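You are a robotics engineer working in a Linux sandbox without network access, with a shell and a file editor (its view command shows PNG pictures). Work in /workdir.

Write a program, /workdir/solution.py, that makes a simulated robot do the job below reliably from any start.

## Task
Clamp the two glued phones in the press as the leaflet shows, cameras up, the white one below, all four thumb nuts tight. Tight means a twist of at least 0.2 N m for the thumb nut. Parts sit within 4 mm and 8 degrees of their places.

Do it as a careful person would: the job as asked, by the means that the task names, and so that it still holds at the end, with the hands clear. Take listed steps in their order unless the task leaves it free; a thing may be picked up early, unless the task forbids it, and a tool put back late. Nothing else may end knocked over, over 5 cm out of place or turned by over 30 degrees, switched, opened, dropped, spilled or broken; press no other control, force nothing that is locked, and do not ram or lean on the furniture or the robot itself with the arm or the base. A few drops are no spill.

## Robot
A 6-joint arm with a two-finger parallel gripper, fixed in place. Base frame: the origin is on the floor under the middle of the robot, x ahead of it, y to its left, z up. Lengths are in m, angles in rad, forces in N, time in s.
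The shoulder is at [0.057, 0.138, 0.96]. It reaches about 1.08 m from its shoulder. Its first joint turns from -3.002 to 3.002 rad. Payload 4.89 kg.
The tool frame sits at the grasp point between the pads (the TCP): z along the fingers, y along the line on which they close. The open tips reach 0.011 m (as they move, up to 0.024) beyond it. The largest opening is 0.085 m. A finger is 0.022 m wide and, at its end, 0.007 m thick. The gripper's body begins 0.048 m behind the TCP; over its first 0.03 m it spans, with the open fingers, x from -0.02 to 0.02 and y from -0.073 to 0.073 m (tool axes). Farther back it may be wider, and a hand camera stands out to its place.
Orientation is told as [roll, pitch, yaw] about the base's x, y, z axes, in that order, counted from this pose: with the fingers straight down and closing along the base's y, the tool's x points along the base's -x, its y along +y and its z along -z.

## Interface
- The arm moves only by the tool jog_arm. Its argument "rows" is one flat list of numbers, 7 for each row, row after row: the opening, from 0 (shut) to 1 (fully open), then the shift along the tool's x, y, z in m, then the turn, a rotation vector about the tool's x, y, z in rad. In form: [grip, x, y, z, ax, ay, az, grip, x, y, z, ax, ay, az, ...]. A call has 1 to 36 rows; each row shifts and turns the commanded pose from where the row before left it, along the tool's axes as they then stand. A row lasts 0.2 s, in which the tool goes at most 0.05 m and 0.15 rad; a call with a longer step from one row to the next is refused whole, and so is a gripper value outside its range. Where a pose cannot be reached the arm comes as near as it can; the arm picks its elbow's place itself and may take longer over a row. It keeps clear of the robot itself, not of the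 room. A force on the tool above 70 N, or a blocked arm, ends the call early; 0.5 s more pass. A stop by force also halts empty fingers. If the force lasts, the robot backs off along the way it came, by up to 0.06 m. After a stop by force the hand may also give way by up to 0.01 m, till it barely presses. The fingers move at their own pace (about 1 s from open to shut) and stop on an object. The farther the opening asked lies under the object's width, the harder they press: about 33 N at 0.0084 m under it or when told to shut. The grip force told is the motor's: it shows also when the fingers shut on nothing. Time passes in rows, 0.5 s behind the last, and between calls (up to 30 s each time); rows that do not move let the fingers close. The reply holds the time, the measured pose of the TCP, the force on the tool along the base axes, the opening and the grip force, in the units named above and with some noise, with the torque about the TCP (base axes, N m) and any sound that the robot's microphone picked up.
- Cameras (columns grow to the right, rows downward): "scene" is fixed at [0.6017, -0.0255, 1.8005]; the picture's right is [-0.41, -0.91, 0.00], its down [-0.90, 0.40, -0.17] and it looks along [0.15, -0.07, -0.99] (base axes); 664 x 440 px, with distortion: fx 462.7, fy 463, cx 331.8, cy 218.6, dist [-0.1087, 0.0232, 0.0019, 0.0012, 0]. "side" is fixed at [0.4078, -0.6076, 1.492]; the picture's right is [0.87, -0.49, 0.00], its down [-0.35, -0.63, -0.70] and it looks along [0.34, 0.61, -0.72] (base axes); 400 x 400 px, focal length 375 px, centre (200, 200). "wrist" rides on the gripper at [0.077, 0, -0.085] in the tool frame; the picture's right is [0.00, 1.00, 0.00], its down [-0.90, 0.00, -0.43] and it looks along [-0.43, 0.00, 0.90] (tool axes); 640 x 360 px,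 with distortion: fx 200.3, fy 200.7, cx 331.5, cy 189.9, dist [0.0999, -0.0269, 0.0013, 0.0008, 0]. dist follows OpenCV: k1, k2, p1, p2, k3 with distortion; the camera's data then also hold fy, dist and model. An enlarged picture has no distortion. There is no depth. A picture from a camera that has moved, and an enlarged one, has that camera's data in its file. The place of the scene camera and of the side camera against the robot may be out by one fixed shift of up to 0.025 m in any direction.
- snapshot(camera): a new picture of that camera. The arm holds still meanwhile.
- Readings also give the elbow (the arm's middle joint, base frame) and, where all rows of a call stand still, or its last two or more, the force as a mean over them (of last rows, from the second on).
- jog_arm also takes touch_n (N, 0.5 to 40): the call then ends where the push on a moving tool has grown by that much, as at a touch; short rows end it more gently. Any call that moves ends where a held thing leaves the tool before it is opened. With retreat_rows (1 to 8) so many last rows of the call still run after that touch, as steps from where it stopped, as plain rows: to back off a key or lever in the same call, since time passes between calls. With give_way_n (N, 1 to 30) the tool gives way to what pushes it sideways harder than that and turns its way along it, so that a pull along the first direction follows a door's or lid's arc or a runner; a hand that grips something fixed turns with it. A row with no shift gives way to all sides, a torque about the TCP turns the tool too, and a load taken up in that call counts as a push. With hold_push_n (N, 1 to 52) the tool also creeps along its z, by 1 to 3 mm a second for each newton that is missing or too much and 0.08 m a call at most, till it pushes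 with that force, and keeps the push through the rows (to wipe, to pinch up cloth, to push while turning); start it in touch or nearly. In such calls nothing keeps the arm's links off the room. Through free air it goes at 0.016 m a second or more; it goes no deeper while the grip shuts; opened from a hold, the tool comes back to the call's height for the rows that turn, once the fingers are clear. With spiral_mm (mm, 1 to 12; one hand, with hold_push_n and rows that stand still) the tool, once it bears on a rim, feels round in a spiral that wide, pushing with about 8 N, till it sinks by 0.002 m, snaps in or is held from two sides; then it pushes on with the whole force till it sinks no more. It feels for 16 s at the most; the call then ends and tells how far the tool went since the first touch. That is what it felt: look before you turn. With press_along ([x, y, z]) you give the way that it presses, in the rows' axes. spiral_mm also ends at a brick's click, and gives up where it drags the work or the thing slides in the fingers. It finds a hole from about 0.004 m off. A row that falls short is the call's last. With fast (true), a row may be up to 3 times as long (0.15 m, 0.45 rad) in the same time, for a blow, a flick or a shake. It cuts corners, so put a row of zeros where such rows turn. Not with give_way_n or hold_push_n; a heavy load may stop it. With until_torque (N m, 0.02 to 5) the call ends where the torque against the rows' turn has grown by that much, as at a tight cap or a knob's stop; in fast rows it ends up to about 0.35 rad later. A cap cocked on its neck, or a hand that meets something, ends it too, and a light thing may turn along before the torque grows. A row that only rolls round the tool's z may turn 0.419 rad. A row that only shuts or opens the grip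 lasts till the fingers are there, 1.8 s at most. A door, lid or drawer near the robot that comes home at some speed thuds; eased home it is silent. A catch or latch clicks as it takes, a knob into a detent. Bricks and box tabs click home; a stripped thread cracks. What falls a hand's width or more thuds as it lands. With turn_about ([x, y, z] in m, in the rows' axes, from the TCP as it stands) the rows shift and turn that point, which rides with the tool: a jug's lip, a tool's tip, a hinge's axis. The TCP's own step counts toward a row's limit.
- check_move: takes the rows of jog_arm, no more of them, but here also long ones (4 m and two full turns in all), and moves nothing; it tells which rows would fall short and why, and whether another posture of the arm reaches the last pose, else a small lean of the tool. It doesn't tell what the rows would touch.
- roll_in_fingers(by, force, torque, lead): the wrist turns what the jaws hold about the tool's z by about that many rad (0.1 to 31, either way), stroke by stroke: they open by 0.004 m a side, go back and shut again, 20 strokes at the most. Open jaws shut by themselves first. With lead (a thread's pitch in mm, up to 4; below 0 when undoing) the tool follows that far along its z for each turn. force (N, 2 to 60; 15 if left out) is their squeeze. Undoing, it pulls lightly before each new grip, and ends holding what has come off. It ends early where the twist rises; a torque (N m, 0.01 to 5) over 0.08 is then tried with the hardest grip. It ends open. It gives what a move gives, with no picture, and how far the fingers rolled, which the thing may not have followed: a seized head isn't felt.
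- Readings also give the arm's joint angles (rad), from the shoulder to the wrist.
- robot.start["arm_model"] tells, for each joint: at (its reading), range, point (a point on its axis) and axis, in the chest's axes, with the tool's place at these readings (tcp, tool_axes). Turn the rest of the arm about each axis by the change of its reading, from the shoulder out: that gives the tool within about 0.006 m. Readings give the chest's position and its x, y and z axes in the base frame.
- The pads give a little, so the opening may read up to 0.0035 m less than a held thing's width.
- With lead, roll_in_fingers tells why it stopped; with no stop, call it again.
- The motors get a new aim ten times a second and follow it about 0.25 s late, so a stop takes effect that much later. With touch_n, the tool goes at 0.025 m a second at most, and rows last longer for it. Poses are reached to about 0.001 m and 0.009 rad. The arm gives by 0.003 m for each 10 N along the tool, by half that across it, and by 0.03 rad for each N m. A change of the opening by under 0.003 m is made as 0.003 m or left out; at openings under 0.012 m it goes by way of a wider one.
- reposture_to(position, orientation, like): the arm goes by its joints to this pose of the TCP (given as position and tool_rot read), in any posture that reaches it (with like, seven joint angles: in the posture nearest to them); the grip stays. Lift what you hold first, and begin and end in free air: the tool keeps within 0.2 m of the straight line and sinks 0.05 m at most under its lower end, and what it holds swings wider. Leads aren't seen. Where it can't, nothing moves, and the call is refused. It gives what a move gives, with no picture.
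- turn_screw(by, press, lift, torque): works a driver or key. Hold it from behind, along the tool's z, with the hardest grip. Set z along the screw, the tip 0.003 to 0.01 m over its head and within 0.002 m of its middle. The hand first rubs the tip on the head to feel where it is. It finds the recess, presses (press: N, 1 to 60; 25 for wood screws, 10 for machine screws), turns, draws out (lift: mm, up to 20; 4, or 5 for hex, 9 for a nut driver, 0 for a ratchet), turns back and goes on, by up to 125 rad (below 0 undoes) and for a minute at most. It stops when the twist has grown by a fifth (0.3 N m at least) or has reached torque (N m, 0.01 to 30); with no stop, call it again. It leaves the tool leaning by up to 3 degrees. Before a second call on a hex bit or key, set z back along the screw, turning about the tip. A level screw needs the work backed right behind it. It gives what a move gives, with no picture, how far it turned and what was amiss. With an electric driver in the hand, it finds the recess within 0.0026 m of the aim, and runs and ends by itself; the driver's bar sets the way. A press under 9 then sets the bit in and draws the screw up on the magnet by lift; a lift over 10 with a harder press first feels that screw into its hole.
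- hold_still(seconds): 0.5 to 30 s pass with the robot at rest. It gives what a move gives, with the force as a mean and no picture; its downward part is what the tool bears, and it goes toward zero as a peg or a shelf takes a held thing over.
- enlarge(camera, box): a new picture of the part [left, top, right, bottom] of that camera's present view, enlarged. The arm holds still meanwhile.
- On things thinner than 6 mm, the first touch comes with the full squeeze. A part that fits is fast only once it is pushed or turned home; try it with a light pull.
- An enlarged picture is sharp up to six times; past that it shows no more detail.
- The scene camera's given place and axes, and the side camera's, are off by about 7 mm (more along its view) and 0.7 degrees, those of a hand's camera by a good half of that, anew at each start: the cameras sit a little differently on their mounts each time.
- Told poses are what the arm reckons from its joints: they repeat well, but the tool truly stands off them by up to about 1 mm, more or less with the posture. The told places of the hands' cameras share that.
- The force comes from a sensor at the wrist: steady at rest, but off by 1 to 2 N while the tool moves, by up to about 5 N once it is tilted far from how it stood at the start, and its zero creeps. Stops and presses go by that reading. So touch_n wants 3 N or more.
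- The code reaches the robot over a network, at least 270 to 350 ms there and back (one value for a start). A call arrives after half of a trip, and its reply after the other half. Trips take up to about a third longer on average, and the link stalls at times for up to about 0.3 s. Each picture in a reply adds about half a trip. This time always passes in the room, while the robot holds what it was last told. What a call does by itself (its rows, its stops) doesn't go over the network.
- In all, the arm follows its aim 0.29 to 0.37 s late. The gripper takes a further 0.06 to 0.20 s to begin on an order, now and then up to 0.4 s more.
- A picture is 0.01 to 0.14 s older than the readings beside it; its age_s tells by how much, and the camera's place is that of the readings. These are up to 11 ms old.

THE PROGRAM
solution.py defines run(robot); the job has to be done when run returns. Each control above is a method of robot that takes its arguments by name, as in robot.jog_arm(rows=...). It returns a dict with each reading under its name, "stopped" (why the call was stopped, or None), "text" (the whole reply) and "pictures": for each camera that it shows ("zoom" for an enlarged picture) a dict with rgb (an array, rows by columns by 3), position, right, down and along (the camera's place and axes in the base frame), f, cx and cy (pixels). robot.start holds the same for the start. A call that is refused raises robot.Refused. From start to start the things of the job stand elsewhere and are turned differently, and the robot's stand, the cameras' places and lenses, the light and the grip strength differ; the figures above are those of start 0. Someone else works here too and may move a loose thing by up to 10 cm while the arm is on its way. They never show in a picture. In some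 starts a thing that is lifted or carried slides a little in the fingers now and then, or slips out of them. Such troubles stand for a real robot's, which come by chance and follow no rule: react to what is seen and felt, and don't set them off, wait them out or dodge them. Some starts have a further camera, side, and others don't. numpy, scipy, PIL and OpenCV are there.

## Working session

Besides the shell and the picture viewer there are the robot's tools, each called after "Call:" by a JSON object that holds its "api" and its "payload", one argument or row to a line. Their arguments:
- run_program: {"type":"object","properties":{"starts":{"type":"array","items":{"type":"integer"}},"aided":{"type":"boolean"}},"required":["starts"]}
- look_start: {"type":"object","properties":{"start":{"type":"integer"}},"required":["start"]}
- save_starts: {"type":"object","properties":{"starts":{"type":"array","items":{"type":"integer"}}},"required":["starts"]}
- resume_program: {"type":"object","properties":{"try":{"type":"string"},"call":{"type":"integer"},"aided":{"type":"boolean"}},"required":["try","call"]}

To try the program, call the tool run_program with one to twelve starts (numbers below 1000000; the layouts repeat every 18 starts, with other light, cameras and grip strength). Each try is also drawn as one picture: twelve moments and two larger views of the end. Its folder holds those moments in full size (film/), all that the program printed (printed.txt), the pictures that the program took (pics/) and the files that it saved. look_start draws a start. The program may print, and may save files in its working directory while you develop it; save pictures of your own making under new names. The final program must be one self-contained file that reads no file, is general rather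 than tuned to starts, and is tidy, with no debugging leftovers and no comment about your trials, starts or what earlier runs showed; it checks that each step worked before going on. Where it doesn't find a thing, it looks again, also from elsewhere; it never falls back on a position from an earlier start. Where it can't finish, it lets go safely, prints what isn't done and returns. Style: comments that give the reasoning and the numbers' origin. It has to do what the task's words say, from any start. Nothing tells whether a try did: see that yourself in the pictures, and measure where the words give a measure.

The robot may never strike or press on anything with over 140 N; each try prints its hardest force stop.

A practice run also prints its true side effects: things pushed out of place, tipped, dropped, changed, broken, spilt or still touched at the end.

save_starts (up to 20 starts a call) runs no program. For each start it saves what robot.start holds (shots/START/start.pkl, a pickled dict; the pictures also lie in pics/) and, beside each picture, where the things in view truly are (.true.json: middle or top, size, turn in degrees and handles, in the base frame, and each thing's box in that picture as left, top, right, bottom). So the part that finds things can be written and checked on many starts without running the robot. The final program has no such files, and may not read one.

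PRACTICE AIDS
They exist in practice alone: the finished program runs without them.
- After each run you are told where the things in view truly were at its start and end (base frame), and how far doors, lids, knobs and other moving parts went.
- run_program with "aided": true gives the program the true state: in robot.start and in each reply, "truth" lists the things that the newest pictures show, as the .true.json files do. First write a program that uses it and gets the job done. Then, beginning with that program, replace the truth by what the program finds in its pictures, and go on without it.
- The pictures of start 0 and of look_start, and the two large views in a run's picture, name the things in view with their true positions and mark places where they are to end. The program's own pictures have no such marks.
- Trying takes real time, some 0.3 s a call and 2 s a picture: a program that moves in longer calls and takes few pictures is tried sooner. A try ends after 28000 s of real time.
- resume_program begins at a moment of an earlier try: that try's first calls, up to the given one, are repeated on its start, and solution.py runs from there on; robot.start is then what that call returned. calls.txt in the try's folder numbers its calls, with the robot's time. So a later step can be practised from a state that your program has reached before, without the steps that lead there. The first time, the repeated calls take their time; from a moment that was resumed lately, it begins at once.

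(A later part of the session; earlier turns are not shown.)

```bash
cd /workdir && cat parts/30_finding.py parts/40_arm.py parts/50_room.py
```

```text
# ---------------------------------------------------------------- finding parts

# Each camera is balanced so that the blue mat has this colour. Then the ranges of
# ln(red / green), ln(green / blue) and the mean ln(level) below tell the parts apart.
MAT_COLOUR = np.array([60, 84, 113])
TINTS = {
    "blue": ((-0.6, -0.16), (-0.6, -0.13), (3.5, 5.4)),
    "grey": ((-0.12, 0.12), (-0.12, 0.14), (4.15, 6.5)),
    "white": ((-0.07, 0.06), (-0.07, 0.09), (5.0, 6.5)),
    "dark": ((-0.17, 0.12), (-0.17, 0.14), (1.0, 4.15)),
    "red": ((0.55, 1.5), (0.0, 0.8), (3.3, 5.4)),
    "green": ((-1.3, -0.28), (0.1, 0.7), (3.5, 5.4)),
    "brass": ((0.07, 0.45), (0.42, 2.5), (3.2, 5.7)),
}


def likeness(rgb, tint, slack=0.0):
    """How well colours match a tint, from 0 to 1; `slack` widens its ranges."""
    log = np.log(rgb + 6.0)
    values = (log[..., 0] - log[..., 1], log[..., 1] - log[..., 2], log.mean(-1))
    like = 1.0
    for value, (low, high), blur in zip(values, TINTS[tint], (0.06, 0.08, 0.2)):
        like = like * np.clip(np.minimum(value - low, high - value) / blur + 0.5 + slack, 0, 1)
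    return like


def largest_patch(mask):
    count, labels = cv2.connectedComponents(mask.astype(np.uint8))
    return labels == 1 + np.argmax(np.bincount(labels.ravel(), minlength=count + 1)[1:])


def mat_pixels(view):
    mat = largest_patch(likeness(view.soft, "blue") > 0.5)
    return mat if mat.mean() > 0.01 else None


def tint_share(view, kind, frame):
    """The share of a part's face that has the part's tint in a view."""
    middle = kind.body.mean(0)
    points = middle + (kind.body - middle) * np.where(np.arange(len(kind.body)) % 2, 0.55, 0.8)[:, None]
    uv = view.project(apply(frame, points))
    uv = uv[view.sees(uv)]
    return float(likeness(view.sample(uv), kind.tint, 0.7).mean()) if len(uv) > 10 else 0.0


def tint_map(views, tint, centre, half, cell):
    """A level square seen from above: its points, and their likeness to a tint."""
    ticks = np.arange(-half, half, cell)
    x, y = np.meshgrid(ticks, ticks)
    points = np.stack([x, y, np.zeros_like(x)], -1) + centre
    total, count = np.zeros_like(x), np.zeros_like(x)
    for view in views:
        uv = view.project(points).clip(-10, 1e4).astype(np.float32)
        seen = view.sees(uv)
        total += seen * likeness(cv2.remap(view.soft, uv[..., 0], uv[..., 1], cv2.INTER_LINEAR), tint)
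        count += seen
    return points, (total / np.maximum(count, 1)).astype(np.float32)


def patches(views, kind, rest, centre, half):
    """Poses at which a patch of a part's tint has the part's outline, the best first.

    `rest` is the part's pose when it lies on a bench at the origin.
    """
    cell = 2.5 * MM if kind.size[1] > 0.04 else 1.5 * MM
    body = apply(rest, kind.body)
    points, like = tint_map(views, kind.tint, centre + [0, 0, body[:, 2].mean()], half, cell)
    yaws = np.arange(0, np.pi, np.pi if kind.round and abs(rest[2, 2]) > 0.9 else 6 * DEG)
    radius = int(np.linalg.norm(body[:, :2], axis=1).max() / cell) + 6
    scores = []
    for yaw in yaws:
        outline = apply(flat(0, 0, 0, yaw), body)[:, :2] / cell + radius
        outside = np.ones((2 * radius + 1,) * 2, np.uint8)
        cv2.fillConvexPoly(outside, cv2.convexHull(np.rint(outline).astype(np.int32)), 0)
        gap = cv2.distanceTransform(outside, cv2.DIST_L2, 3)
        inside, band = gap == 0, (gap > 1.5) & (gap < 4.5)
        scores.append(cv2.filter2D(like, -1, inside / inside.sum() - band / band.sum()))
    score, best = np.max(scores, 0), np.argmax(scores, 0)
    found = []
    while score.max() > 0.4 and len(found) < 24:
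        row, column = np.unravel_index(np.argmax(score), score.shape)
        frame = flat(*points[row, column, :2], centre[2], yaws[best[row, column]]) @ rest
        found.append((float(score[row, column]), frame))
        # No second part can have its middle within half a width of this one.
        outline = (apply(frame, kind.body) - points[0, 0])[:, :2] / cell
        outline = cv2.convexHull(np.rint(outline).astype(np.int32))
        cv2.fillConvexPoly(score, outline, 0)
        cv2.polylines(score, [outline], True, 0, int(0.8 * kind.size[1] / cell))
        score[row, column] = 0
    return found


def refine(view, kind, frame, leeway, depth=1 * MM):
    """Fit a resting part that may be `leeway` off. Gives its pose and a score up to 1."""
    level = flat(*frame[:3, 3], yaw_of(frame) if abs(frame[2, 2]) > 0.7 else 0)
    grain = max(1 * MM, 1 / view.scale(frame[:3, 3]), leeway / 10)
    ranges = {name: (-leeway, leeway, grain) for name in "xy"}
    if kind.size[0] > 0.1:
        # Shifted along its length, a long part still fits its two long edges.
        ranges["x"] = (-3 * leeway, 3 * leeway, 1.5 * grain)
    turns = not kind.round or abs(frame[2, 2]) < 0.9
    if turns:
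        ranges["yaw"] = (-6 * DEG, 6 * DEG, 1.5 * DEG)
    frame, share = fit(view, kind, frame, [leeway, leeway, depth, 0, 0, 0.1 * turns],
                       grid(**ranges), level, grain)
    return frame, share * min(1.0, 0.25 + 1.5 * tint_share(view, kind, frame))


def find(views, kind, centre, half, rest=np.eye(4), depth=2 * MM):
    """All parts of a kind within `half` of a point of the bench, as (score, pose).

    Real parts score 0.45 and more; the leaflet's drawings and other look-alikes stay
    near 0.3.
    """
    found = []
    for match, frame in patches(views, kind, rest, centre, half):
        frame, score = refine(best_view(views, frame), kind, frame, 6 * MM, depth)
        found.append((match * score, frame))
    return sorted((pair for pair in found if pair[0] > 0.3), key=lambda pair: -pair[0])


def lens_end(view, frame):
    """How much darker a phone is at its lens than at the opposite corner (a log ratio)."""
    patch = ring(4 * MM, 0, in_mm(9, 4))
    here, there = (view.colour(frame, patch + PHONE_LENS * [side, side, 1]) for side in (1, -1))
    if here is None or there is None:
        return 0.0
    return float(np.log((there[1] + 6) / (here[1] + 6)))


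def best_view(views, frame):
    return max(views, key=lambda view: view.margin(frame[:3, 3]))


def mat_corners(views, press):
    """The mat's lowest and highest x and y in the press's frame."""
    points, like = tint_map(views, "blue", press[:3, 3], 0.45, 3 * MM)
    local = apply(inverse(press), points[largest_patch(like > 0.5)])
    return np.percentile(local[:, :2], (0.3, 99.7), axis=0)


def adjust(press, sights):
    """The press's place and the hand camera's mounting error that suit all views of it."""
    edges = []
    for view, frame in sights:
        points, normals = contour(view, BASE, frame, 240)
        uv, found = find_edges(view, view.project(apply(frame, points)), normals, 2.0)
        edges.append((view, points[found], normals[found], uv[found]))

    def misses(x):
        frame, mount = press @ flat(x[0], x[1], 0, x[2]), nudge(x[3:])
        return np.concatenate([
            ((view.project(apply(frame, points), view.told @ mount) - uv) * normals).sum(1)
            / view.scale(press[:3, 3]) for view, points, normals, uv in edges])

    x = np.zeros(9)
    spread = np.array([0.01, 0.01, 0.1, 0.005, 0.005, 0.005, 0.01, 0.01, 0.01])
    for width in in_mm(3, 0.8, 0.3):
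        x = solve(misses, spread, x, width)
    log("adjust median miss %.2f" % (np.median(np.abs(misses(x))) / MM))  #DBG
    return press @ flat(x[0], x[1], 0, x[2]), nudge(x[3:])
# ---------------------------------------------------------------- the arm

DOWN = np.diag([-1.0, 1.0, -1.0])    # the tool's axes, straight down at yaw 0
FULL_OPENING = 85 * MM
ROLL_LIMIT = 2.9                     # the last joint ends at 3.05


def tip_reach(opening):
    """How far the tips stand beyond the TCP: 11 mm open, 24 mm shut, on 57.5 mm links."""
    return np.sqrt((57.5 * MM) ** 2 - (opening / 2 - 5.7 * MM) ** 2) - 33 * MM


def hand_pose(position, yaw, lean=(0, 0, 0)):
    return pose(position, turn([0, 0, yaw]) @ turn(lean) @ DOWN)


def yaw_and_lean(hand):
    """The inverse of hand_pose."""
    axis = np.cross([0, 0, -1], hand[:3, 2])
    lean = axis / max(np.linalg.norm(axis), 1e-9) * np.arccos(np.clip(-hand[2, 2], -1, 1))
    yaw = yaw_of(turn(-lean) @ hand[:3, :3] @ DOWN)
    return yaw, turn([0, 0, -yaw]) @ lean


class Arm:
    """Moves the hand to poses. jog_arm takes steps, so the commanded pose is kept here."""

    def __init__(self, robot):
        self.robot = robot
        self.reading = robot.start
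        self.aim = self.measured()
        self.opening = FULL_OPENING
        model = robot.start["arm_model"]
        column, shoulder, _, elbow, wrist, knuckle, flange = np.array(model["point"])
        across = np.array(model["axis"][1])
        self.shoulder = column + robot.start["chest position"]
        self.offset = (knuckle - column) @ across
        self.span = sum(np.linalg.norm(np.cross(link, across))
                        for link in (elbow - shoulder, wrist - elbow))
        roll_axis = np.array(model["axis"][6])
        self.wrist_link = np.linalg.norm(np.cross(flange - knuckle, roll_axis))
        self.hand_length = (model["tcp"] - knuckle) @ roll_axis

    def measured(self):
        axes = Rotation.from_euler("xyz", self.reading["tool_rot"]).as_matrix() @ DOWN
        return pose(self.reading["position"], axes)

    def posture(self, hand):
        """For a pose of the hand: the reach to spare, and the first and last joint's angle."""
        z = hand[:3, 2]
        wrist = hand[:3, 3] - self.hand_length * z - self.shoulder
        radius = max(np.hypot(*wrist[:2]), self.offset)
        first = np.arctan2(wrist[1], wrist[0]) - np.arcsin(self.offset / radius)
        across = np.array([-np.sin(first), np.cos(first), 0])
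        link = np.cross(z, across)
        end = wrist - self.offset * across - self.wrist_link * link / np.linalg.norm(link)
        last = np.arctan2(np.cross(across, hand[:3, 1]) @ z, across @ hand[:3, 1])
        return self.span - np.linalg.norm(end), first, last

    def bearing(self, point):
        """The direction of a point from the arm's first axis."""
        return np.arctan2(point[1] - self.shoulder[1], point[0] - self.shoulder[0])

    def within_reach(self, hand):
        """The pose, drawn in towards the robot as far as need be."""
        bearing = self.bearing(hand[:3, 3])
        while self.posture(hand)[0] < 4 * MM:
            hand = shifted(hand, -2 * MM * np.array([np.cos(bearing), np.sin(bearing), 0]))
        return hand

    def send(self, poses, openings=None, **guards):
        """Go through the poses, a row each. Gives why the arm stopped, or None."""
        openings = openings or [self.opening] * len(poses)
        for first in range(0, len(poses), 36):
            rows = []
            for goal, self.opening in list(zip(poses, openings))[first:first + 36]:
                step = inverse(self.aim) @ goal
                rows += [self.opening / FULL_OPENING, *step[:3, 3],
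                         *Rotation.from_matrix(step[:3, :3]).as_rotvec()]
                self.aim = goal
            self.reading = self.robot.jog_arm(rows=[round(float(x), 9) for x in rows], **guards)
            if self.reading["stopped"]:
                break
        self.follow()
        return self.reading["stopped"]

    def follow(self):
        """Keep the commanded pose in step with the readings.

        A stop resets it, and so does a row that falls short: such a gap is taken over whole.
        Gaps under 1 mm and 1 degree are mostly friction in the joints and are averaged out.
        """
        gap = inverse(self.aim) @ self.measured()
        gap = np.r_[gap[:3, 3], Rotation.from_matrix(gap[:3, :3]).as_rotvec()]
        with open("gaps.txt", "a") as f: print("%.1f" % self.reading["time_s"], np.round(gap[:3] / MM, 2), np.round(gap[3:] * 1000, 1), bool(self.reading["stopped"]), self.reading["contact_force"], file=f)  #DBG
        plain = np.abs(gap) > np.repeat([1 * MM, 1 * DEG], 3)
        self.aim = self.aim @ nudge(gap * np.where(plain, 1.0, 0.3))

    def is_at(self, hand):
        here = self.measured()
        return (np.linalg.norm((here - hand)[:3, 3]) < 4 * MM
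                and angle_between(here, hand) < 2 * DEG)

    def move(self, goal, step=36 * MM, rest=0, **guards):
        """Go straight to a pose, turning the way round that the last joint allows."""
        ends = (self.aim, goal)
        (yaw, lean), (last_yaw, last_lean) = map(yaw_and_lean, ends)
        twist, last_twist = (first - last for _, first, last in map(self.posture, ends))
        swing = last_twist - twist + wrap(last_yaw - yaw - last_twist + twist)
        way = goal[:3, 3] - self.aim[:3, 3]
        length = np.linalg.norm(way)
        angle = abs(swing) + np.linalg.norm(last_lean - lean)
        count = int(max(length / step, angle / 0.14)) + 1
        shares = list(np.arange(1, count + 1) / count)
        # A long row is only followed to 1 mm; after a last row of 4 mm it is 0.2 mm.
        if length / count > 8 * MM:
            shares.insert(-1, 1 - 4 * MM / length)
        poses = [self.within_reach(hand_pose(self.aim[:3, 3] + share * way, yaw + share * swing,
                                             lean + share * (last_lean - lean)))
                 for share in shares]
        return self.send(poses + poses[-1:] * rest, **guards)

    def settle(self, goal, point):
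        """Come down to a pose so exactly that a point of the hand is within 0.45 mm."""
        for _ in range(3):
            if self.move(goal, rest=2):
                return
            miss = apply(self.measured(), point) - apply(goal, point)
            log("settle", np.round(miss / MM, 2))  #DBG
            if np.hypot(*miss[:2]) < 0.45 * MM:
                return
            self.move(raised(goal, 4 * MM))
        self.move(goal)

    def grip(self, opening):
        return self.send([self.aim], [float(np.clip(opening, 0, FULL_OPENING))])

    def use(self, skill, **arguments):
        """Call one of the robot's own skills, after which the commanded pose is unknown."""
        self.reading = skill(**arguments)
        self.follow()
        return self.reading

    def width(self):
        return self.reading["gripper_width"]
# ---------------------------------------------------------------- room for the hand

FINGER_HALF_WIDTH = 11 * MM
FINGER_PLAY = 9 * MM                 # the fingers open by this much round a part
PUSH_GAP = 6 * MM                    # the fingers come down this far behind what they push


def finger_sections(width):
    """Cuts through one finger as (z, half x, inner y, outer y), from the tip backwards."""
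    tip, inner = tip_reach(width), width / 2
    return [(tip, FINGER_HALF_WIDTH, inner, inner + 7.5 * MM),
            (tip - 20 * MM, FINGER_HALF_WIDTH, inner, inner + 12 * MM),
            (tip - 40 * MM, 14 * MM, inner, inner + 22 * MM),
            (-48 * MM, 20 * MM, inner, inner + 31 * MM)]


def hand_cloud(width):
    """Points on the hand, with the room that the fingers need to open from `width`."""
    cuts = np.array(finger_sections(width)) + [0, 0, 0, FINGER_PLAY / 2]
    body = in_mm((-48, 20, 0, 0), (-78, 30, 0, 73), (-110, 40, 0, 60), (-200, 45, 0, 45))
    body[0, 3] = cuts[-1, 3]
    points = []
    for sections, across in ((cuts, 3), (body, 7)):
        for a, b in zip(sections, sections[1:]):
            for z, half, inner, outer in np.linspace(a, b, 4):
                points += [(x, side * y, z) for x in np.linspace(-half, half, 5)
                           for y in np.linspace(inner, outer, across) for side in (1, -1)]
    camera = np.meshgrid(in_mm(50, 65, 80, 97), in_mm(-20, -7, 7, 20), in_mm(-110, -90, -72))
    return np.vstack([points, np.stack(camera, -1).reshape(-1, 3)])


def clearances(points, solids):
    """For sets of points (set, point, xyz), each set's distance to each (pose, size)."""
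    gaps = []
    for frame, size in solids:
        local = apply(inverse(frame), points)
        if size[0] == size[1]:
            beside = np.hypot(local[..., 0], local[..., 1]) - size[0] / 2
        else:
            beside = (np.abs(local[..., :2]) - size[:2] / 2).max(-1)
        beyond = np.abs(local[..., 2] - size[2] / 2) - size[2] / 2
        gaps.append(np.maximum(beside, beyond).min(-1))
    return np.array(gaps).T


def grasps(part):
    """Poses of the hand round a resting part, each with a cost for being less than ideal.

    A leaning hand reaches farther, but mostly has to set the part down and take it anew.
    """
    kind, frame = part.kind, part.frame
    if kind.round or kind is PLATE:
        yaws, offsets = np.arange(36) * 10 * DEG, [0]
    else:
        yaws, offsets = yaw_of(frame) + np.array([0, np.pi]), in_mm(0, -10, 10, -20, 20)
    found = []
    for yaw in yaws:
        for tilt in np.arange(-45, 46, 5) * DEG:
            axes = hand_pose((0, 0, 0), yaw, (0, tilt, 0))[:3, :3]
            # The lower corner of a leaning finger comes near the part's middle.
            slope = axes[2, 0]
            x = -np.clip(12 * MM * slope, -7 * MM, 7 * MM)
            height = kind.tip_height + (FINGER_HALF_WIDTH - abs(x)) * abs(slope)
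            for offset in offsets:
                spot = apply(frame, [offset, 0, height]) - axes @ [x, 0, tip_reach(kind.width)]
                found.append((pose(spot, axes), 6 * (abs(tilt) > DEG) + 15 * abs(tilt)
                              + abs(offset) / (6 * MM)))
    return found


def pushes(part, quarter, spacing):
    """Poses of the hand behind one of a part's four sides, each with a cost."""
    side = part.frame @ flat(0, 0, 0, quarter * np.pi / 2)
    way, cloud, found = side[:3, 0], hand_cloud(spacing), []
    for yaw in yaw_of(side) + np.array([0, np.pi]):
        for tilt in np.arange(-45, 46, 5) * DEG:
            hand = hand_pose((0, 0, 0), yaw, (0, tilt, 0))
            points = apply(hand, cloud)
            lowest = points[:, 2].min()
            front = (points[points[:, 2] < lowest + part.kind.size[2]] @ way).max()
            back = front + PUSH_GAP + part.kind.size[quarter % 2] / 2
            found.append((shifted(hand, side[:3, 3] - back * way + [0, 0, 2.5 * MM - lowest]),
                          10 * abs(tilt)))
    return found


def footprint(kind):
    """Points all over a part's underside."""
    x, y = np.meshgrid(*(np.linspace(-size / 2, size / 2, int(size / (8 * MM)) + 2)
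                         for size in kind.size[:2]))
    return np.c_[x.ravel(), y.ravel(), np.zeros(x.size)]
```

```bash
cd /workdir && cat parts/60_bench.py
```

```text
# ---------------------------------------------------------------- the bench

BENCH_GUESS = 0.75                   # a usual bench height: only where the search begins
CARRY_HEIGHT = 125 * MM              # clears a nut on a stud's tip (106 mm)
WORK_AREA = in_mm((-460, -310), (380, 300))    # round the press, from the wall to the next job
KIT = {PAD: 3, WHITE: 1, GREEN: 1, PLATE: 1, PIN: 2, SLEEVE: 4, NUT: 4}


class Camera:
    """One of the robot's cameras, with what has been learned about it."""

    def __init__(self, robot, name):
        self.robot = robot
        self.name = name
        self.mount = np.eye(4)
        self.gain = 1.0
        self.plain = View(robot.start["pictures"][name], self.mount)

    def snapshot(self):
        picture = self.robot.snapshot(camera=self.name)["pictures"][self.name]
        return View(picture, self.mount, self.gain)

    def balance(self, view):
        """Set the colours by the mat in a view. Gives the mat's pixels, or None."""
        mat = mat_pixels(view)
        if mat is not None:
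            self.gain = self.gain * MAT_COLOUR / np.median(view.rgb[mat], 0)
        return mat

    def pixels(self, points, told=None):
        return self.plain.project(points, (self.plain.told if told is None else told) @ self.mount)

    def enlarge(self, pixels):
        """An enlarged view that holds these pixels; more than six times adds nothing."""
        size = np.array(self.plain.clear.shape[::-1])
        low, high = np.clip(pixels.min(0), 0, size), np.clip(pixels.max(0), 0, size)
        half = np.maximum((high - low) / 2, size / 12)
        middle = np.clip((low + high) / 2, half, size - half)
        box = [int(round(edge)) for edge in (*(middle - half), *(middle + half))]
        picture = self.robot.enlarge(camera=self.name, box=box)["pictures"]["zoom"]
        return View(picture, self.mount, self.gain)


class Bench:
    """Knows where things are, and takes the hand to them."""

    def __init__(self, robot):
        self.robot = robot
        self.arm = Arm(robot)
        _DBG["arm"] = self.arm  #DBG
        self.scene = Camera(robot, "scene")
        self.wrist = Camera(robot, "wrist")
        self.camera_in_hand = inverse(self.arm.measured()) @ self.wrist.plain.told
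        self.level = BENCH_GUESS
        self.press = None                # at bench level
        self.mat = None                  # its lowest and highest corner in the press's frame
        self.rack = None
        self.loose = []
        self.mounted = []
        self.held = None

    # ---- moving

    def holds(self):
        """Is the part still in the fingers? Without it they shut 9 mm further."""
        return self.held is not None and abs(self.arm.width() - self.held.kind.width) < 4 * MM

    def aloft(self, hand, height=CARRY_HEIGHT):
        """The pose moved up or down so that the lowest point of hand and load is at `height`."""
        points = hand_cloud(self.arm.width())
        if self.held is not None:
            points = np.vstack([points, self.held.outline()])
        return self.arm.within_reach(raised(hand, self.level + height - apply(hand, points)[:, 2].min()))

    def go(self, hand, **pace):
        """A move through free air. A part that slips out ends it, and the caller sees to that."""
        hand = self.arm.within_reach(hand)
        for _ in range(3):
            stopped = self.arm.move(hand, **pace)
            if stopped: log("go stopped:", stopped, self.arm.width())  #DBG
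            if self.held is not None and not self.holds():
                return
            if self.arm.is_at(hand):
                return
            if stopped and "force" in stopped:
                break
        raise Trouble(f"the arm did not get through ({stopped or 'out of reach'})")

    def rise(self):
        """Lift to carrying height; straight up for the first 4 cm, out of holes and off studs."""
        top = self.aloft(self.arm.aim)
        climb = top[2, 3] - self.arm.aim[2, 3]
        if apart(top, self.arm.aim) > 1 * MM and climb > 45 * MM:
            self.go(raised(self.arm.aim, 40 * MM), step=20 * MM)
        if climb > 3 * MM:
            self.go(top, step=25 * MM)

    def travel(self, hand, height=CARRY_HEIGHT):
        """Over everything on the bench to above a pose."""
        self.rise()
        if self.held is None or self.holds():
            self.go(self.aloft(hand, height))

    def park(self, towards):
        """Clear the scene camera's view: drawn in, and turned to the side away from the wall."""
        bearing = self.arm.bearing(towards) - 50 * DEG
        spot = self.arm.shoulder + 0.38 * np.array([np.cos(bearing), np.sin(bearing), 0])
        self.rise()
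        self.go(hand_pose([*spot[:2], self.level + 0.25], bearing))

    # ---- room

    def solids(self, but=None):
        fixed = [(self.press, BASE_SIZE)]
        fixed += [(self.press @ flat(*stud, 0), STUD_SIZE) for stud in STUDS]
        parts = self.loose + self.mounted + [self.rack] * (self.rack is not None)
        return fixed + [solid for part in parts if part is not but for solid in part.solids()]

    def off_mat(self, points):
        """How far points stand out beyond the mat."""
        local = apply(inverse(self.press), points)[:, :2]
        return max((self.mat[0] - local).max(), (local - self.mat[1]).max())

    def best_pose(self, options, width, but=None, lift=45 * MM):
        """Of (pose, cost) options for the hand, the best one that is in reach and has room."""
        here = self.arm.posture(self.arm.aim)[2]
        poses, costs = [], []
        for hand, cost in options:
            spare, _, last = self.arm.posture(hand)
            spare = min(spare, self.arm.posture(raised(hand, lift))[0])
            if spare > 6 * MM and abs(last) < ROLL_LIMIT:
                poses.append(hand)
                costs.append(cost + 0.3 * abs(last - here) + max(0, 1 - spare / (25 * MM)) * 4)
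        if not poses:
            return None
        points = np.array([apply(hand, cloud) for cloud in [hand_cloud(width)] for hand in poses])
        near = [(frame, size) for frame, size in self.solids(but)
                if min(apart(frame, hand) for hand in poses) < 0.2 + size[0] / 2]
        gaps = clearances(points, near + [(flat(*poses[0][:2, 3], self.level - 1), np.ones(3))])
        costs += (np.clip(12 * MM - gaps[:, :-1], 0, None) ** 2).sum(1) / (4 * MM) ** 2
        # The wall, the leaflet and the next job stand beyond the mat, to the sides and behind.
        local = apply(inverse(self.press), points)
        beyond = np.max([self.mat[0, 0] - local[..., 0], local[..., 0] - self.mat[1, 0],
                         local[..., 1] - self.mat[1, 1]], axis=(0, 2))
        costs += 2 * (np.clip(beyond, 0, None) / (50 * MM)) ** 2
        costs[gaps.min(1) < 0] = np.inf
        log("  pose of", len(poses), "cost %.1f gap %.1f beyond %.0f" % (costs.min(), gaps[np.argmin(costs), :-1].min() / MM, beyond[np.argmin(costs)] / MM), "yaw/lean", *[np.round(np.array(a) / DEG) for a in yaw_and_lean(poses[np.argmin(costs)])], "spare %.3f j6 %.2f" % self.arm.posture(poses[np.argmin(costs)])[::2])  #DBG
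        return poses[np.argmin(costs)] if np.isfinite(costs.min()) else None

    # ---- looking

    def look(self, points, margin):
        """An enlarged hand camera view of some points and a margin round them."""
        hand = self.arm.measured()
        around = np.vstack([points + margin * way for way in np.vstack([np.eye(3)[:2], -np.eye(3)[:2]])])
        view = self.wrist.enlarge(self.wrist.pixels(around, hand @ self.camera_in_hand))
        # Only a finger's near half can hide what lies between the fingers.
        for side in (1, -1):
            view.hide(apply(self.hand_in(view), [
                (x, side * (y + 0.5 * MM), z) for z, half, inner, outer
                in finger_sections(self.arm.width()) for x in (0, half) for y in (inner, outer)]))
        return view

    def hand_in(self, view):
        """The hand's pose at a view; the camera's told pose has more digits than the tool's."""
        return view.told @ inverse(self.camera_in_hand)

    def spot_press(self):
        """The press as the scene camera sees it, with the arm out of the way."""
        for attempt in range(3):
            view = self.scene.snapshot() if attempt else self.scene.plain
            mat = self.scene.balance(view)
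            middle = self.arm.aim[:3, 3]
            if mat is not None:
                ray = view.camera[:3, :3] @ [*(np.median(np.argwhere(mat), 0)[::-1] - view.centre)
                                             / view.focal, 1]
                middle = view.camera[:3, 3] + ray * (self.level - view.camera[2, 3]) / ray[2]
            self.park(middle)
            found = find([self.scene.snapshot()], BASE, np.r_[middle[:2], self.level], 0.35,
                         depth=30 * MM)
            if found and found[0][0] > 0.55:
                return self.facing_robot(found[0][1])
        raise Trouble("the press is not to be seen")

    def facing_robot(self, press):
        """The press looks the same from both sides; its y is to point away from the robot."""
        away = press[:2, 1] @ (press[:2, 3] - self.arm.shoulder[:2]) > 0
        return press if away else press @ flat(0, 0, 0, np.pi)

    def calibrate(self):
        """Measure the press and the bench height, and correct both cameras by them."""
        spotted = self.spot_press()
        self.level = spotted[2, 3]
        press = self.approach_press(spotted)
        self.level = press[2, 3]
        # Opposite views cancel the camera's error; two heights and side steps tell a turn
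        # of the camera from a shift.
        sights = []
        for yaw, x, y, height in ((180, 0, 0, 0.17), (90, 0.04, -0.02, 0.125),
                                  (90, -0.04, -0.02, 0.17), (0, 0, 0, 0.115)):
            self.travel(hand_pose(apply(press, [x, y, 0]), yaw_of(press) + yaw * DEG), height)
            view = self.look(apply(press, BASE.body), 15 * MM)
            frame, score = refine(view, BASE, press, 10 * MM, 6 * MM)
            log("calib", round(score, 2), show(inverse(press) @ frame), sketch(view, [(BASE, frame)], "base"))  #DBG
            if score > 0.45:
                sights.append((view, frame))
        if len(sights) < 3:
            raise Trouble("the press could not be measured")
        self.level = self.feel_top(press) - BASE_SIZE[2]
        press[2, 3] = self.level
        self.press, self.wrist.mount = adjust(press, sights)
        log("press", show(self.press), "mount", show(self.wrist.mount), "scene", show(inverse(self.press) @ spotted))  #DBG
        told = self.scene.plain.told
        self.scene.mount = inverse(told) @ self.press @ inverse(spotted) @ told

    def approach_press(self, spotted):
        """Find the press with the hand camera; the scene camera is off by up to 3 cm."""
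        for attempt, yaw in enumerate((90, 180, 0)):
            self.travel(hand_pose(apply(spotted, [0, -0.03, 0]), yaw_of(spotted) + yaw * DEG), 0.19)
            if attempt == 0:
                self.wrist.balance(self.wrist.snapshot())
            view = self.look(apply(spotted, BASE.body), 70 * MM)
            found = [pair for step in in_mm(-45, -30, -15, 0, 15, 30, 45)
                     for pair in find([view], BASE, spotted[:3, 3] + [0, 0, step], 0.17, depth=15 * MM)]
            score, press = max(found, key=lambda pair: pair[0], default=(0, None))
            log("first sight", round(score, 2))  #DBG
            if score > 0.5:
                return self.facing_robot(press)
        raise Trouble("the hand camera does not find the press")

    def feel_top(self, press):
        """The height of the press's top, by a touch of the shut fingers."""
        hand = hand_pose(apply(press, [0, 0, BASE_SIZE[2] + tip_reach(0)]), yaw_of(press))
        self.arm.opening = 0.0
        self.travel(hand)
        self.go(raised(hand, 14 * MM))
        if not self.arm.move(raised(hand, -14 * MM), step=1.5 * MM, touch_n=3.5):
            raise Trouble("the press is not where it was seen")
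        self.arm.use(self.robot.hold_still, seconds=0.5)
        log("touch", self.arm.reading["position"], self.arm.reading.get("mean force"))  #DBG
        return self.arm.measured()[2, 3] - tip_reach(0)

    # ---- the map of loose parts

    def missing(self, kind):
        """How many parts of a kind are neither mounted nor on the map."""
        return KIT[kind] - sum(part.kind is kind for part in self.mounted + self.loose)

    def survey(self):
        """Map the loose parts anew, in four enlarged pictures of the scene camera."""
        self.park(self.press[:3, 3])
        corners = self.scene.pixels(apply(self.press, [(x, y, 0) for x in WORK_AREA[:, 0]
                                                       for y in WORK_AREA[:, 1]]))
        low = np.maximum(corners.min(0), 0)
        size = np.minimum(corners.max(0), self.scene.plain.clear.shape[::-1]) - low
        views = [self.scene.enlarge(low + size * (0.44 * np.array([i, j]) + [[0], [0.56]]))
                 for i in (0, 1) for j in (0, 1)]
        if self.mat is None:
            self.mat = mat_corners(views, self.press)
            log("mat", np.round(self.mat / MM))  #DBG
        self.loose = []
        self.take_stock(views, self.press[:3, 3], 0.52)

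    def take_stock(self, views, centre, half):
        """Add to the map what the views show of the parts that are missing from it."""
        if self.rack is None:
            found = find(views, RACK, centre, half)
            if found and found[0][0] > 0.4:
                self.rack = Part(RACK, found[0][1])
                self.rack.frame[2, 3] = self.level
        sightings = [(score, kind, frame) for kind in KIT if self.missing(kind) and kind is not PIN
                     for score, frame in find(views, kind, centre, half)]
        if self.rack is not None and self.missing(PIN):
            for hole in RACK_HOLES:
                frame = self.rack.frame @ pose(hole)
                frame, score = refine(best_view(views, frame), PIN, frame, 4 * MM)
                sightings += [(score, PIN, frame)] * (score > 0.25)
        for score, kind, frame in sorted(sightings, key=lambda sighting: -sighting[0]):
            local = (inverse(self.press) @ frame)[:2, 3]
            taken = any(apart(frame, other.frame) < 0.4 * (kind.size[1] + other.kind.size[1])
                        for other in self.loose + self.mounted)
            if (self.missing(kind) and not taken
                    and (WORK_AREA[0] < local).all() and (local < WORK_AREA[1]).all()):
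                part = Part(kind, frame)
                part.note_lens(best_view(views, frame))
                self.loose.append(part)
                log("  stock", kind.name, round(score, 2), np.round(local / MM), round(part.lens_evidence, 1))  #DBG
```

```bash
cd /workdir && cat parts/70_job.py
```

```text
# ---------------------------------------------------------------- the job

SQUEEZE = 9 * MM                     # an opening this far under the width gives the full 33 N
STROKE = 2.9                         # the last joint's angle at each end of a turning stroke
SNUG_TORQUE = 0.12
TIGHT_TORQUE = 0.3                   # 0.2 N m is asked for; the fingers slip at 0.45


class Job(Bench):
    """The steps of the leaflet."""

    def assemble(self):
        self.calibrate()
        self.survey()
        for hole in PIN_HOLES:
            self.mount(PIN, self.press @ pose(hole))
        height = BASE_SIZE[2]
        for kind in (PAD, WHITE, PAD, GREEN, PAD, PLATE):
            self.mount(kind, self.press @ flat(0, 0, height))
            height += kind.size[2]
        for stud in STUDS:
            self.mount(SLEEVE, self.press @ flat(*stud, height))
        height += SLEEVE.size[2]
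        for stud in STUDS:
            self.mount(NUT, self.press @ flat(*stud, height))
        for nut in self.mounted[-4:]:
            self.tighten(nut)

    def mount(self, kind, seat):
        """Fetch a part of this kind and bring it to its seat, as often as it takes."""
        for _ in range(8):
            log("=== mount", kind.name, "real %.0f" % (_time.time() - _DBG["t0"]))  #DBG
            self.dropped = False
            if (self.fetch(kind) and self.install(kind, seat)
                    or self.dropped and self.is_seated(kind, seat)):
                self.mounted.append(Part(kind, seat))
                return
        raise Trouble(f"a {kind.name} could not be brought to its place")

    # ---- taking a part

    def choose(self, kind):
        """The loose part of a kind to take next: the one nearest to the robot."""
        if not any(part.kind is kind for part in self.loose):
            self.survey()
        parts = [part for part in self.loose if part.kind is kind]
        if not parts:
            raise Trouble(f"no {kind.name} is to be found")
        return min(parts, key=lambda part: apart(part.frame, pose(self.arm.shoulder)))

    def plan_grasp(self, part):
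        return self.best_pose(grasps(part), part.kind.width, but=part)

    def sight(self, part, leeway):
        """Measure a part where it is expected. If it is not there, the map is out of date."""
        view = self.look(part.outline(), leeway * (1.5 if part.kind.round else 3.5))
        frame, score = refine(view, part.kind, part.frame, leeway, 0.5 * MM)
        log("sight", part.kind.name, round(score, 2), show(inverse(part.frame) @ frame), sketch(view, [(part.kind, frame)], "see " + part.kind.name))  #DBG
        if score < (0.3 if part.kind is PIN else 0.45):
            self.loose = []
            return False
        frame[2, 3] = part.frame[2, 3]
        part.frame = frame
        part.note_lens(view)
        return True

    def overlook(self, part, grasp):
        """A place over the mat, where nothing tall stands, from which a part is seen."""
        local = apply(inverse(self.press), part.frame[:3, 3])
        local[:2] = np.clip(local[:2], self.mat[0] - [0, 0.1], self.mat[1] - [0, 20 * MM])
        hand = self.aloft(hand_pose(apply(self.press, local), 0))
        way = part.frame[:2, 3] - hand[:2, 3]
        yaw = self.arm.bearing(hand[:3, 3]) if grasp is None else yaw_and_lean(grasp)[0]
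        if np.linalg.norm(way) > 30 * MM:
            yaw = np.arctan2(way[1], way[0])
        hand = hand_pose(hand[:3, 3], yaw)
        last = self.arm.posture(hand)[2]
        return hand @ flat(0, 0, 0, np.clip(last, -ROLL_LIMIT, ROLL_LIMIT) - last)

    def fetch(self, kind):
        """Pick up a part. It may have been moved meanwhile, so it is sighted on the way down."""
        part = self.choose(kind)
        part.frame[2, 3] = self.level + RACK_HOLES[0, 2] * (kind is PIN)
        self.rise()
        self.arm.opening = kind.width + FINGER_PLAY
        self.travel(self.overlook(part, self.plan_grasp(part)))
        if not self.sight(part, 12 * MM):
            return False
        grasp = self.plan_grasp(part)
        if grasp is None:
            self.shove(part)
            return False
        self.come_down(raised(grasp, 38 * MM))
        before = part.frame
        if not self.sight(part, 5 * MM) or apart(before, part.frame) > 4 * MM:
            return False
        if angle_between(before, part.frame) > 4 * DEG:
            return False
        return self.pick_up(part, part.frame @ inverse(before) @ grasp)

    def come_down(self, hand):
        """From an overlook: turn there, so that the camera does not swing at the wall."""
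        if angle_between(hand, self.arm.aim) > 45 * DEG:
            self.travel(hand_pose(self.arm.aim[:3, 3], yaw_and_lean(hand)[0]))
        if apart(hand, self.arm.aim) > 15 * MM:
            self.travel(hand)
        self.go(hand)

    def shove(self, part):
        """Slide a part that is out of reach or hemmed in to where it can be gripped."""
        kind, others = part.kind, self.solids(but=part)
        for distance in in_mm(30, 50, 70, 90, 110):
            for quarter in range(4):
                way = (part.frame @ flat(0, 0, 0, quarter * np.pi / 2))[:3, 0]
                path = [shifted(part.frame, way * length) for length in np.linspace(8 * MM, distance, 8)]
                sweep = np.array([apply(raised(frame, 3 * MM), footprint(kind)) for frame in path])
                if (clearances(sweep, others).min() < 3 * MM
                        or self.off_mat(sweep[-1]) > max(self.off_mat(part.outline()), 0)):
                    continue
                grasp = self.best_pose(grasps(Part(kind, path[-1])), kind.width, but=part)
                # Two fingers apart push it straight.
                spacing = 0.35 * kind.size[1 - quarter % 2] * (not kind.round)
                hand = self.best_pose(pushes(part, quarter, spacing), spacing)
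                if grasp is None or hand is None or self.arm.posture(grasp)[0] < 30 * MM:
                    continue
                log("shove", distance, quarter)  #DBG
                self.arm.opening = spacing
                self.come_down(raised(hand, 38 * MM))
                if not self.arm.move(hand, step=5 * MM, touch_n=7):
                    self.arm.move(shifted(hand, way * (distance + PUSH_GAP)), step=5 * MM, touch_n=15)
                log("shoved", self.arm.reading["stopped"], self.arm.reading["contact_force"])  #DBG
                self.go(shifted(self.arm.aim, -5 * MM * way))
                part.frame = path[-1]
                return
        raise Trouble(f"there is no room to grip a {kind.name}")

    def pick_up(self, part, grasp):
        kind = part.kind
        self.go(raised(grasp, 22 * MM))
        if self.arm.move(grasp, step=5 * MM, touch_n=7):
            log("blocked", self.arm.reading["stopped"], (self.arm.aim - grasp)[2, 3])  #DBG
            self.loose = []
            return False
        self.arm.grip(kind.width - SQUEEZE if kind is not PIN else 0)
        self.loose.remove(part)
        # The fingers centre the part, and square it if it has flat sides.
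        frame = inverse(self.arm.measured()) @ part.frame
        log("gripped", self.arm.width(), show(frame), self.arm.reading["contact_force"])  #DBG
        frame[1, 3] = 0
        if kind in (PAD, WHITE, GREEN):
            frame = frame @ flat(0, 0, 0, -np.arctan(frame[1, 0] / frame[1, 1]))
        part.frame, self.held = frame, part
        if self.holds():
            self.rise()
        return self.holds() or self.lose()

    def lose(self):
        """The fingers are empty: where the part is now has to be found out."""
        log("LOST", self.held.kind.name, self.arm.width(), show(inverse(self.press) @ self.arm.measured()), self.arm.reading["stopped"])  #DBG
        self.arm.grip(self.held.kind.width + FINGER_PLAY)
        self.held = None
        self.loose = []
        self.dropped = True
        return False

    def is_seated(self, kind, seat):
        """Has a part that slipped out fallen into its place?"""
        self.arm.opening = FULL_OPENING
        seated = False
        for yaw in (90, 180, 0):
            self.travel(hand_pose(seat[:3, 3], yaw_of(self.press) + yaw * DEG))
            view = self.look(apply(seat, kind.body), 25 * MM)
            frame, score = refine(view, kind, seat, 3 * MM, 5 * MM)
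            log("seated?", round(score, 2), show(inverse(seat) @ frame), sketch(view, [(kind, frame)], "seated " + kind.name))  #DBG
            sketch(self.wrist.snapshot(), [], "wide")  #DBG
            seated |= score > 0.5 and np.linalg.norm((frame - seat)[:3, 3]) < 3 * MM
        self.park(self.press[:3, 3])  #DBG
        log("truth", [(t.get("name"), t.get("centre"), t.get("yaw"), t.get("tilt")) for t in self.robot.snapshot(camera="scene").get("truth", []) if kind.name.split()[-1] in str(t.get("name"))])  #DBG
        return seated and kind is not NUT

    # ---- placing a part

    def measure_held(self):
        """Look how the part sits in the fingers now. Gives whether it was made out."""
        part, kind = self.held, self.held.kind
        shape = SQUEEZED_PAD if kind is PAD else kind
        view = self.look(apply(self.arm.measured(), part.outline()), 6 * MM if kind.round else 15 * MM)
        hand = self.hand_in(view)
        expected, pivot = hand @ part.frame, hand @ pose((0, 0, tip_reach(kind.width) - 5 * MM))
        yaw = 0 if kind.round else 0.05
        slide = 8 * MM if kind.round else 20 * MM
        frame, share = fit(view, shape, expected, [slide, 1 * MM, 4 * MM, 0.01, 0.2, yaw],
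                           grid(x=(-slide, slide, 1 * MM), z=(-3 * MM, 9 * MM, 1.5 * MM),
                                pitch=(-0.48, 0.48, 0.04)), pivot)
        log("held", kind.name, round(share, 2), show(inverse(pivot) @ frame @ inverse(expected) @ pivot))  #DBG
        # A small part's distance shows poorly, so unless it has plainly slid, its depth in
        # the fingers is taken to be the same as before.
        steady, steady_share = fit(view, shape, expected, [1 * MM, 1 * MM, 0.2 * MM, 0.005, 0.01, yaw],
                                   grid(), pivot)
        if steady_share > share - 0.06:
            frame, share = steady, steady_share
        log("  steady", round(steady_share, 2), show(inverse(pivot) @ steady @ inverse(expected) @ pivot), sketch(view, [(shape, frame)], "held " + kind.name))  #DBG
        if share < 0.4:
            return False
        part.frame = inverse(hand) @ frame
        part.note_lens(view, hand)
        return True

    def plan_place(self, seat):
        """The hand's pose that puts the held part on a seat, in any turn that suits the part."""
        part = self.held
        ways = 36 if part.kind.round else 1 if part.kind in (WHITE, GREEN) else 2
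        hands = [seat @ flat(0, 0, 0, 2 * np.pi * i / ways) @ inverse(part.frame) for i in range(ways)]
        if part.kind is NUT:
            # It has to turn about the tool's axis, and the first stroke is to be a long one.
            if hands[0][2, 2] > -np.cos(3 * DEG):
                return None
            return self.best_pose([(hand, 3 * self.arm.posture(hand)[2]) for hand in hands], NUT.width)
        return self.best_pose([(hand, 0) for hand in hands], part.kind.width)

    def install(self, kind, seat):
        """Bring the held part to its seat and let go. Gives whether it is there."""
        for attempt in range(4):
            hand = self.plan_place(seat)
            if hand is None:
                break
            self.travel(hand)
            if not self.holds():
                return self.lose()
            if not self.measure_held():
                continue
            hand = self.plan_place(seat)
            if hand is None:
                break
            if angle_between(hand, self.arm.aim) > 15 * DEG:
                self.travel(hand)
            if self.insert(hand, seat, attempt):
                self.let_go()
                return True
            if not self.holds():
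                return self.lose()
        self.set_aside()
        return False

    def insert(self, hand, seat, attempt):
        """Lower the held part into the press. Gives whether it has come home."""
        kind = self.held.kind
        mouth = self.level + (BASE_SIZE[2] if kind is PIN else STUD_SIZE[2]) - seat[2, 3]
        self.arm.settle(raised(hand, mouth + 5 * MM), self.held.frame[:3, 3])
        if not self.holds():
            return False
        if kind is NUT:
            return self.start_nut(hand, seat, mouth)
        # A flat part that catches by one end turns in the fingers at about 5 N; the round
        # ones need more to ride in over their chamfers.
        self.arm.move(raised(hand, -1.5 * MM), step=4 * MM, touch_n=10 if kind.round else 4)
        short = (self.arm.measured() - hand)[2, 3]
        log("insert short %.1f" % (short / MM), self.arm.reading["stopped"], self.arm.reading["contact_force"], self.arm.width())  #DBG
        return self.holds() and short < (4 * MM if kind is PIN else 2 * MM)

    def let_go(self):
        self.arm.grip(self.held.kind.width + FINGER_PLAY)
        self.held = None
        self.rise()

    def set_aside(self):
        """Stand the held part on a free spot of the mat, from where it is taken anew."""
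        part, kind = self.held, self.held.kind
        self.rise()
        (left, front), (right, back) = self.mat
        inset = max(kind.size[0] / 2, 40 * MM)
        spots = [self.press @ flat(x, y, 0) for x in np.arange(left + inset, right - inset, 15 * MM)
                 for y in np.arange(front + 45 * MM, back - 45 * MM, 15 * MM)]
        spots = [spot for spot in spots if self.arm.posture(hand_pose(spot[:3, 3], 0))[0] > 60 * MM]
        room = clearances(np.array([apply(raised(spot, 3 * MM), footprint(kind)) for spot in spots]),
                          self.solids()).min(1)
        ways = 24 if kind.round else 2
        options = [(spots[i] @ flat(0, 0, 0, 2 * np.pi * way / ways) @ inverse(part.frame),
                    -min(room[i], 40 * MM) / (5 * MM))
                   for i in np.argsort(-room)[:12] if room[i] > 4 * MM for way in range(ways)]
        hand = self.best_pose(options, kind.width)
        if hand is None:
            raise Trouble(f"there is no room to set down a {kind.name}")
        self.travel(hand)
        if self.holds():
            self.go(raised(hand, 15 * MM))
        if not self.holds():
            self.lose()
            return
        self.arm.move(raised(hand, -3 * MM), step=3 * MM, touch_n=6)
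        log("set aside short %.1f" % ((self.arm.measured() - hand)[2, 3] / MM))  #DBG
        part.frame = hand @ part.frame
        self.loose.append(part)
        self.let_go()

    # ---- the nuts

    def stroke(self, end, pitch=0.0):
        """Poses that roll the hand until its last joint is at `end`, following a thread."""
        angle = end - self.arm.posture(self.arm.aim)[2]
        count = int(abs(angle) / 0.41) + 1
        return [self.arm.aim @ flat(0, 0, pitch * part / (2 * np.pi), part)
                for part in angle * np.arange(1, count + 1) / count]

    def start_nut(self, hand, seat, mouth):
        """Set the held nut on its stud's tip and run it down until it is snug."""
        arm = self.arm
        arm.move(raised(hand, mouth - 5 * MM), step=2 * MM, touch_n=4)
        log("nut sunk %.1f" % ((mouth - (arm.measured() - hand)[2, 3]) / MM), arm.reading["stopped"], arm.reading["contact_force"])  #DBG
        for count in range(10):
            stopped = arm.send(self.stroke(STROKE, THREAD_PITCH), until_torque=SNUG_TORQUE)
            short = (arm.measured() - hand)[2, 3]
            log("stroke", count, "short %.1f" % (short / MM), np.round((arm.measured() - seat)[:2, 3] / MM, 1), arm.reading["contact_force"], arm.reading["moment"], arm.width(), (stopped or "")[:50], "j6 %.2f" % arm.reading["joint angles"][-1])  #DBG
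            if stopped:
                return short < 2 * MM
            arm.grip(NUT.width + FINGER_PLAY)
            arm.move(hand_pose([*seat[:2, 3], arm.aim[2, 3]], yaw_and_lean(arm.aim)[0])) if count == 0 else None
            back = self.stroke(-STROKE)
            arm.send(back + back[-1:], [arm.opening] * len(back) + [NUT.width - SQUEEZE])
        return False

    def tighten(self, nut):
        """Turn a snug nut until it stands still under the full torque."""
        hand = self.plan_grasp(nut)
        self.arm.opening = NUT.width + FINGER_PLAY
        self.travel(hand)
        self.go(raised(hand, 18 * MM))
        if self.arm.move(hand, step=4 * MM, touch_n=7):
            raise Trouble("the fingers did not get round a nut")
        for _ in range(5):
            reply = self.arm.use(self.robot.roll_in_fingers, by=2.0, force=30, torque=TIGHT_TORQUE,
                                 lead=THREAD_PITCH / MM)
            self.arm.opening = self.arm.width()
            log("tighten", reply["fingers rolled"], reply["strokes"], reply["stopped"], reply["position"], reply["gripper_width"])  #DBG
            if reply["stopped"] and "torque" in reply["stopped"] and abs(reply["fingers rolled"]) < 0.1:
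                self.rise()
                return
        raise Trouble("a nut did not come tight")


def run(robot):
    job = Job(robot)
    try:
        job.assemble()
        job.park(job.press[:3, 3])
        print("done", "real %.0f" % (_time.time() - _DBG["t0"]))  #DBG
    except Trouble as trouble:
        print("Not finished:", trouble)
```

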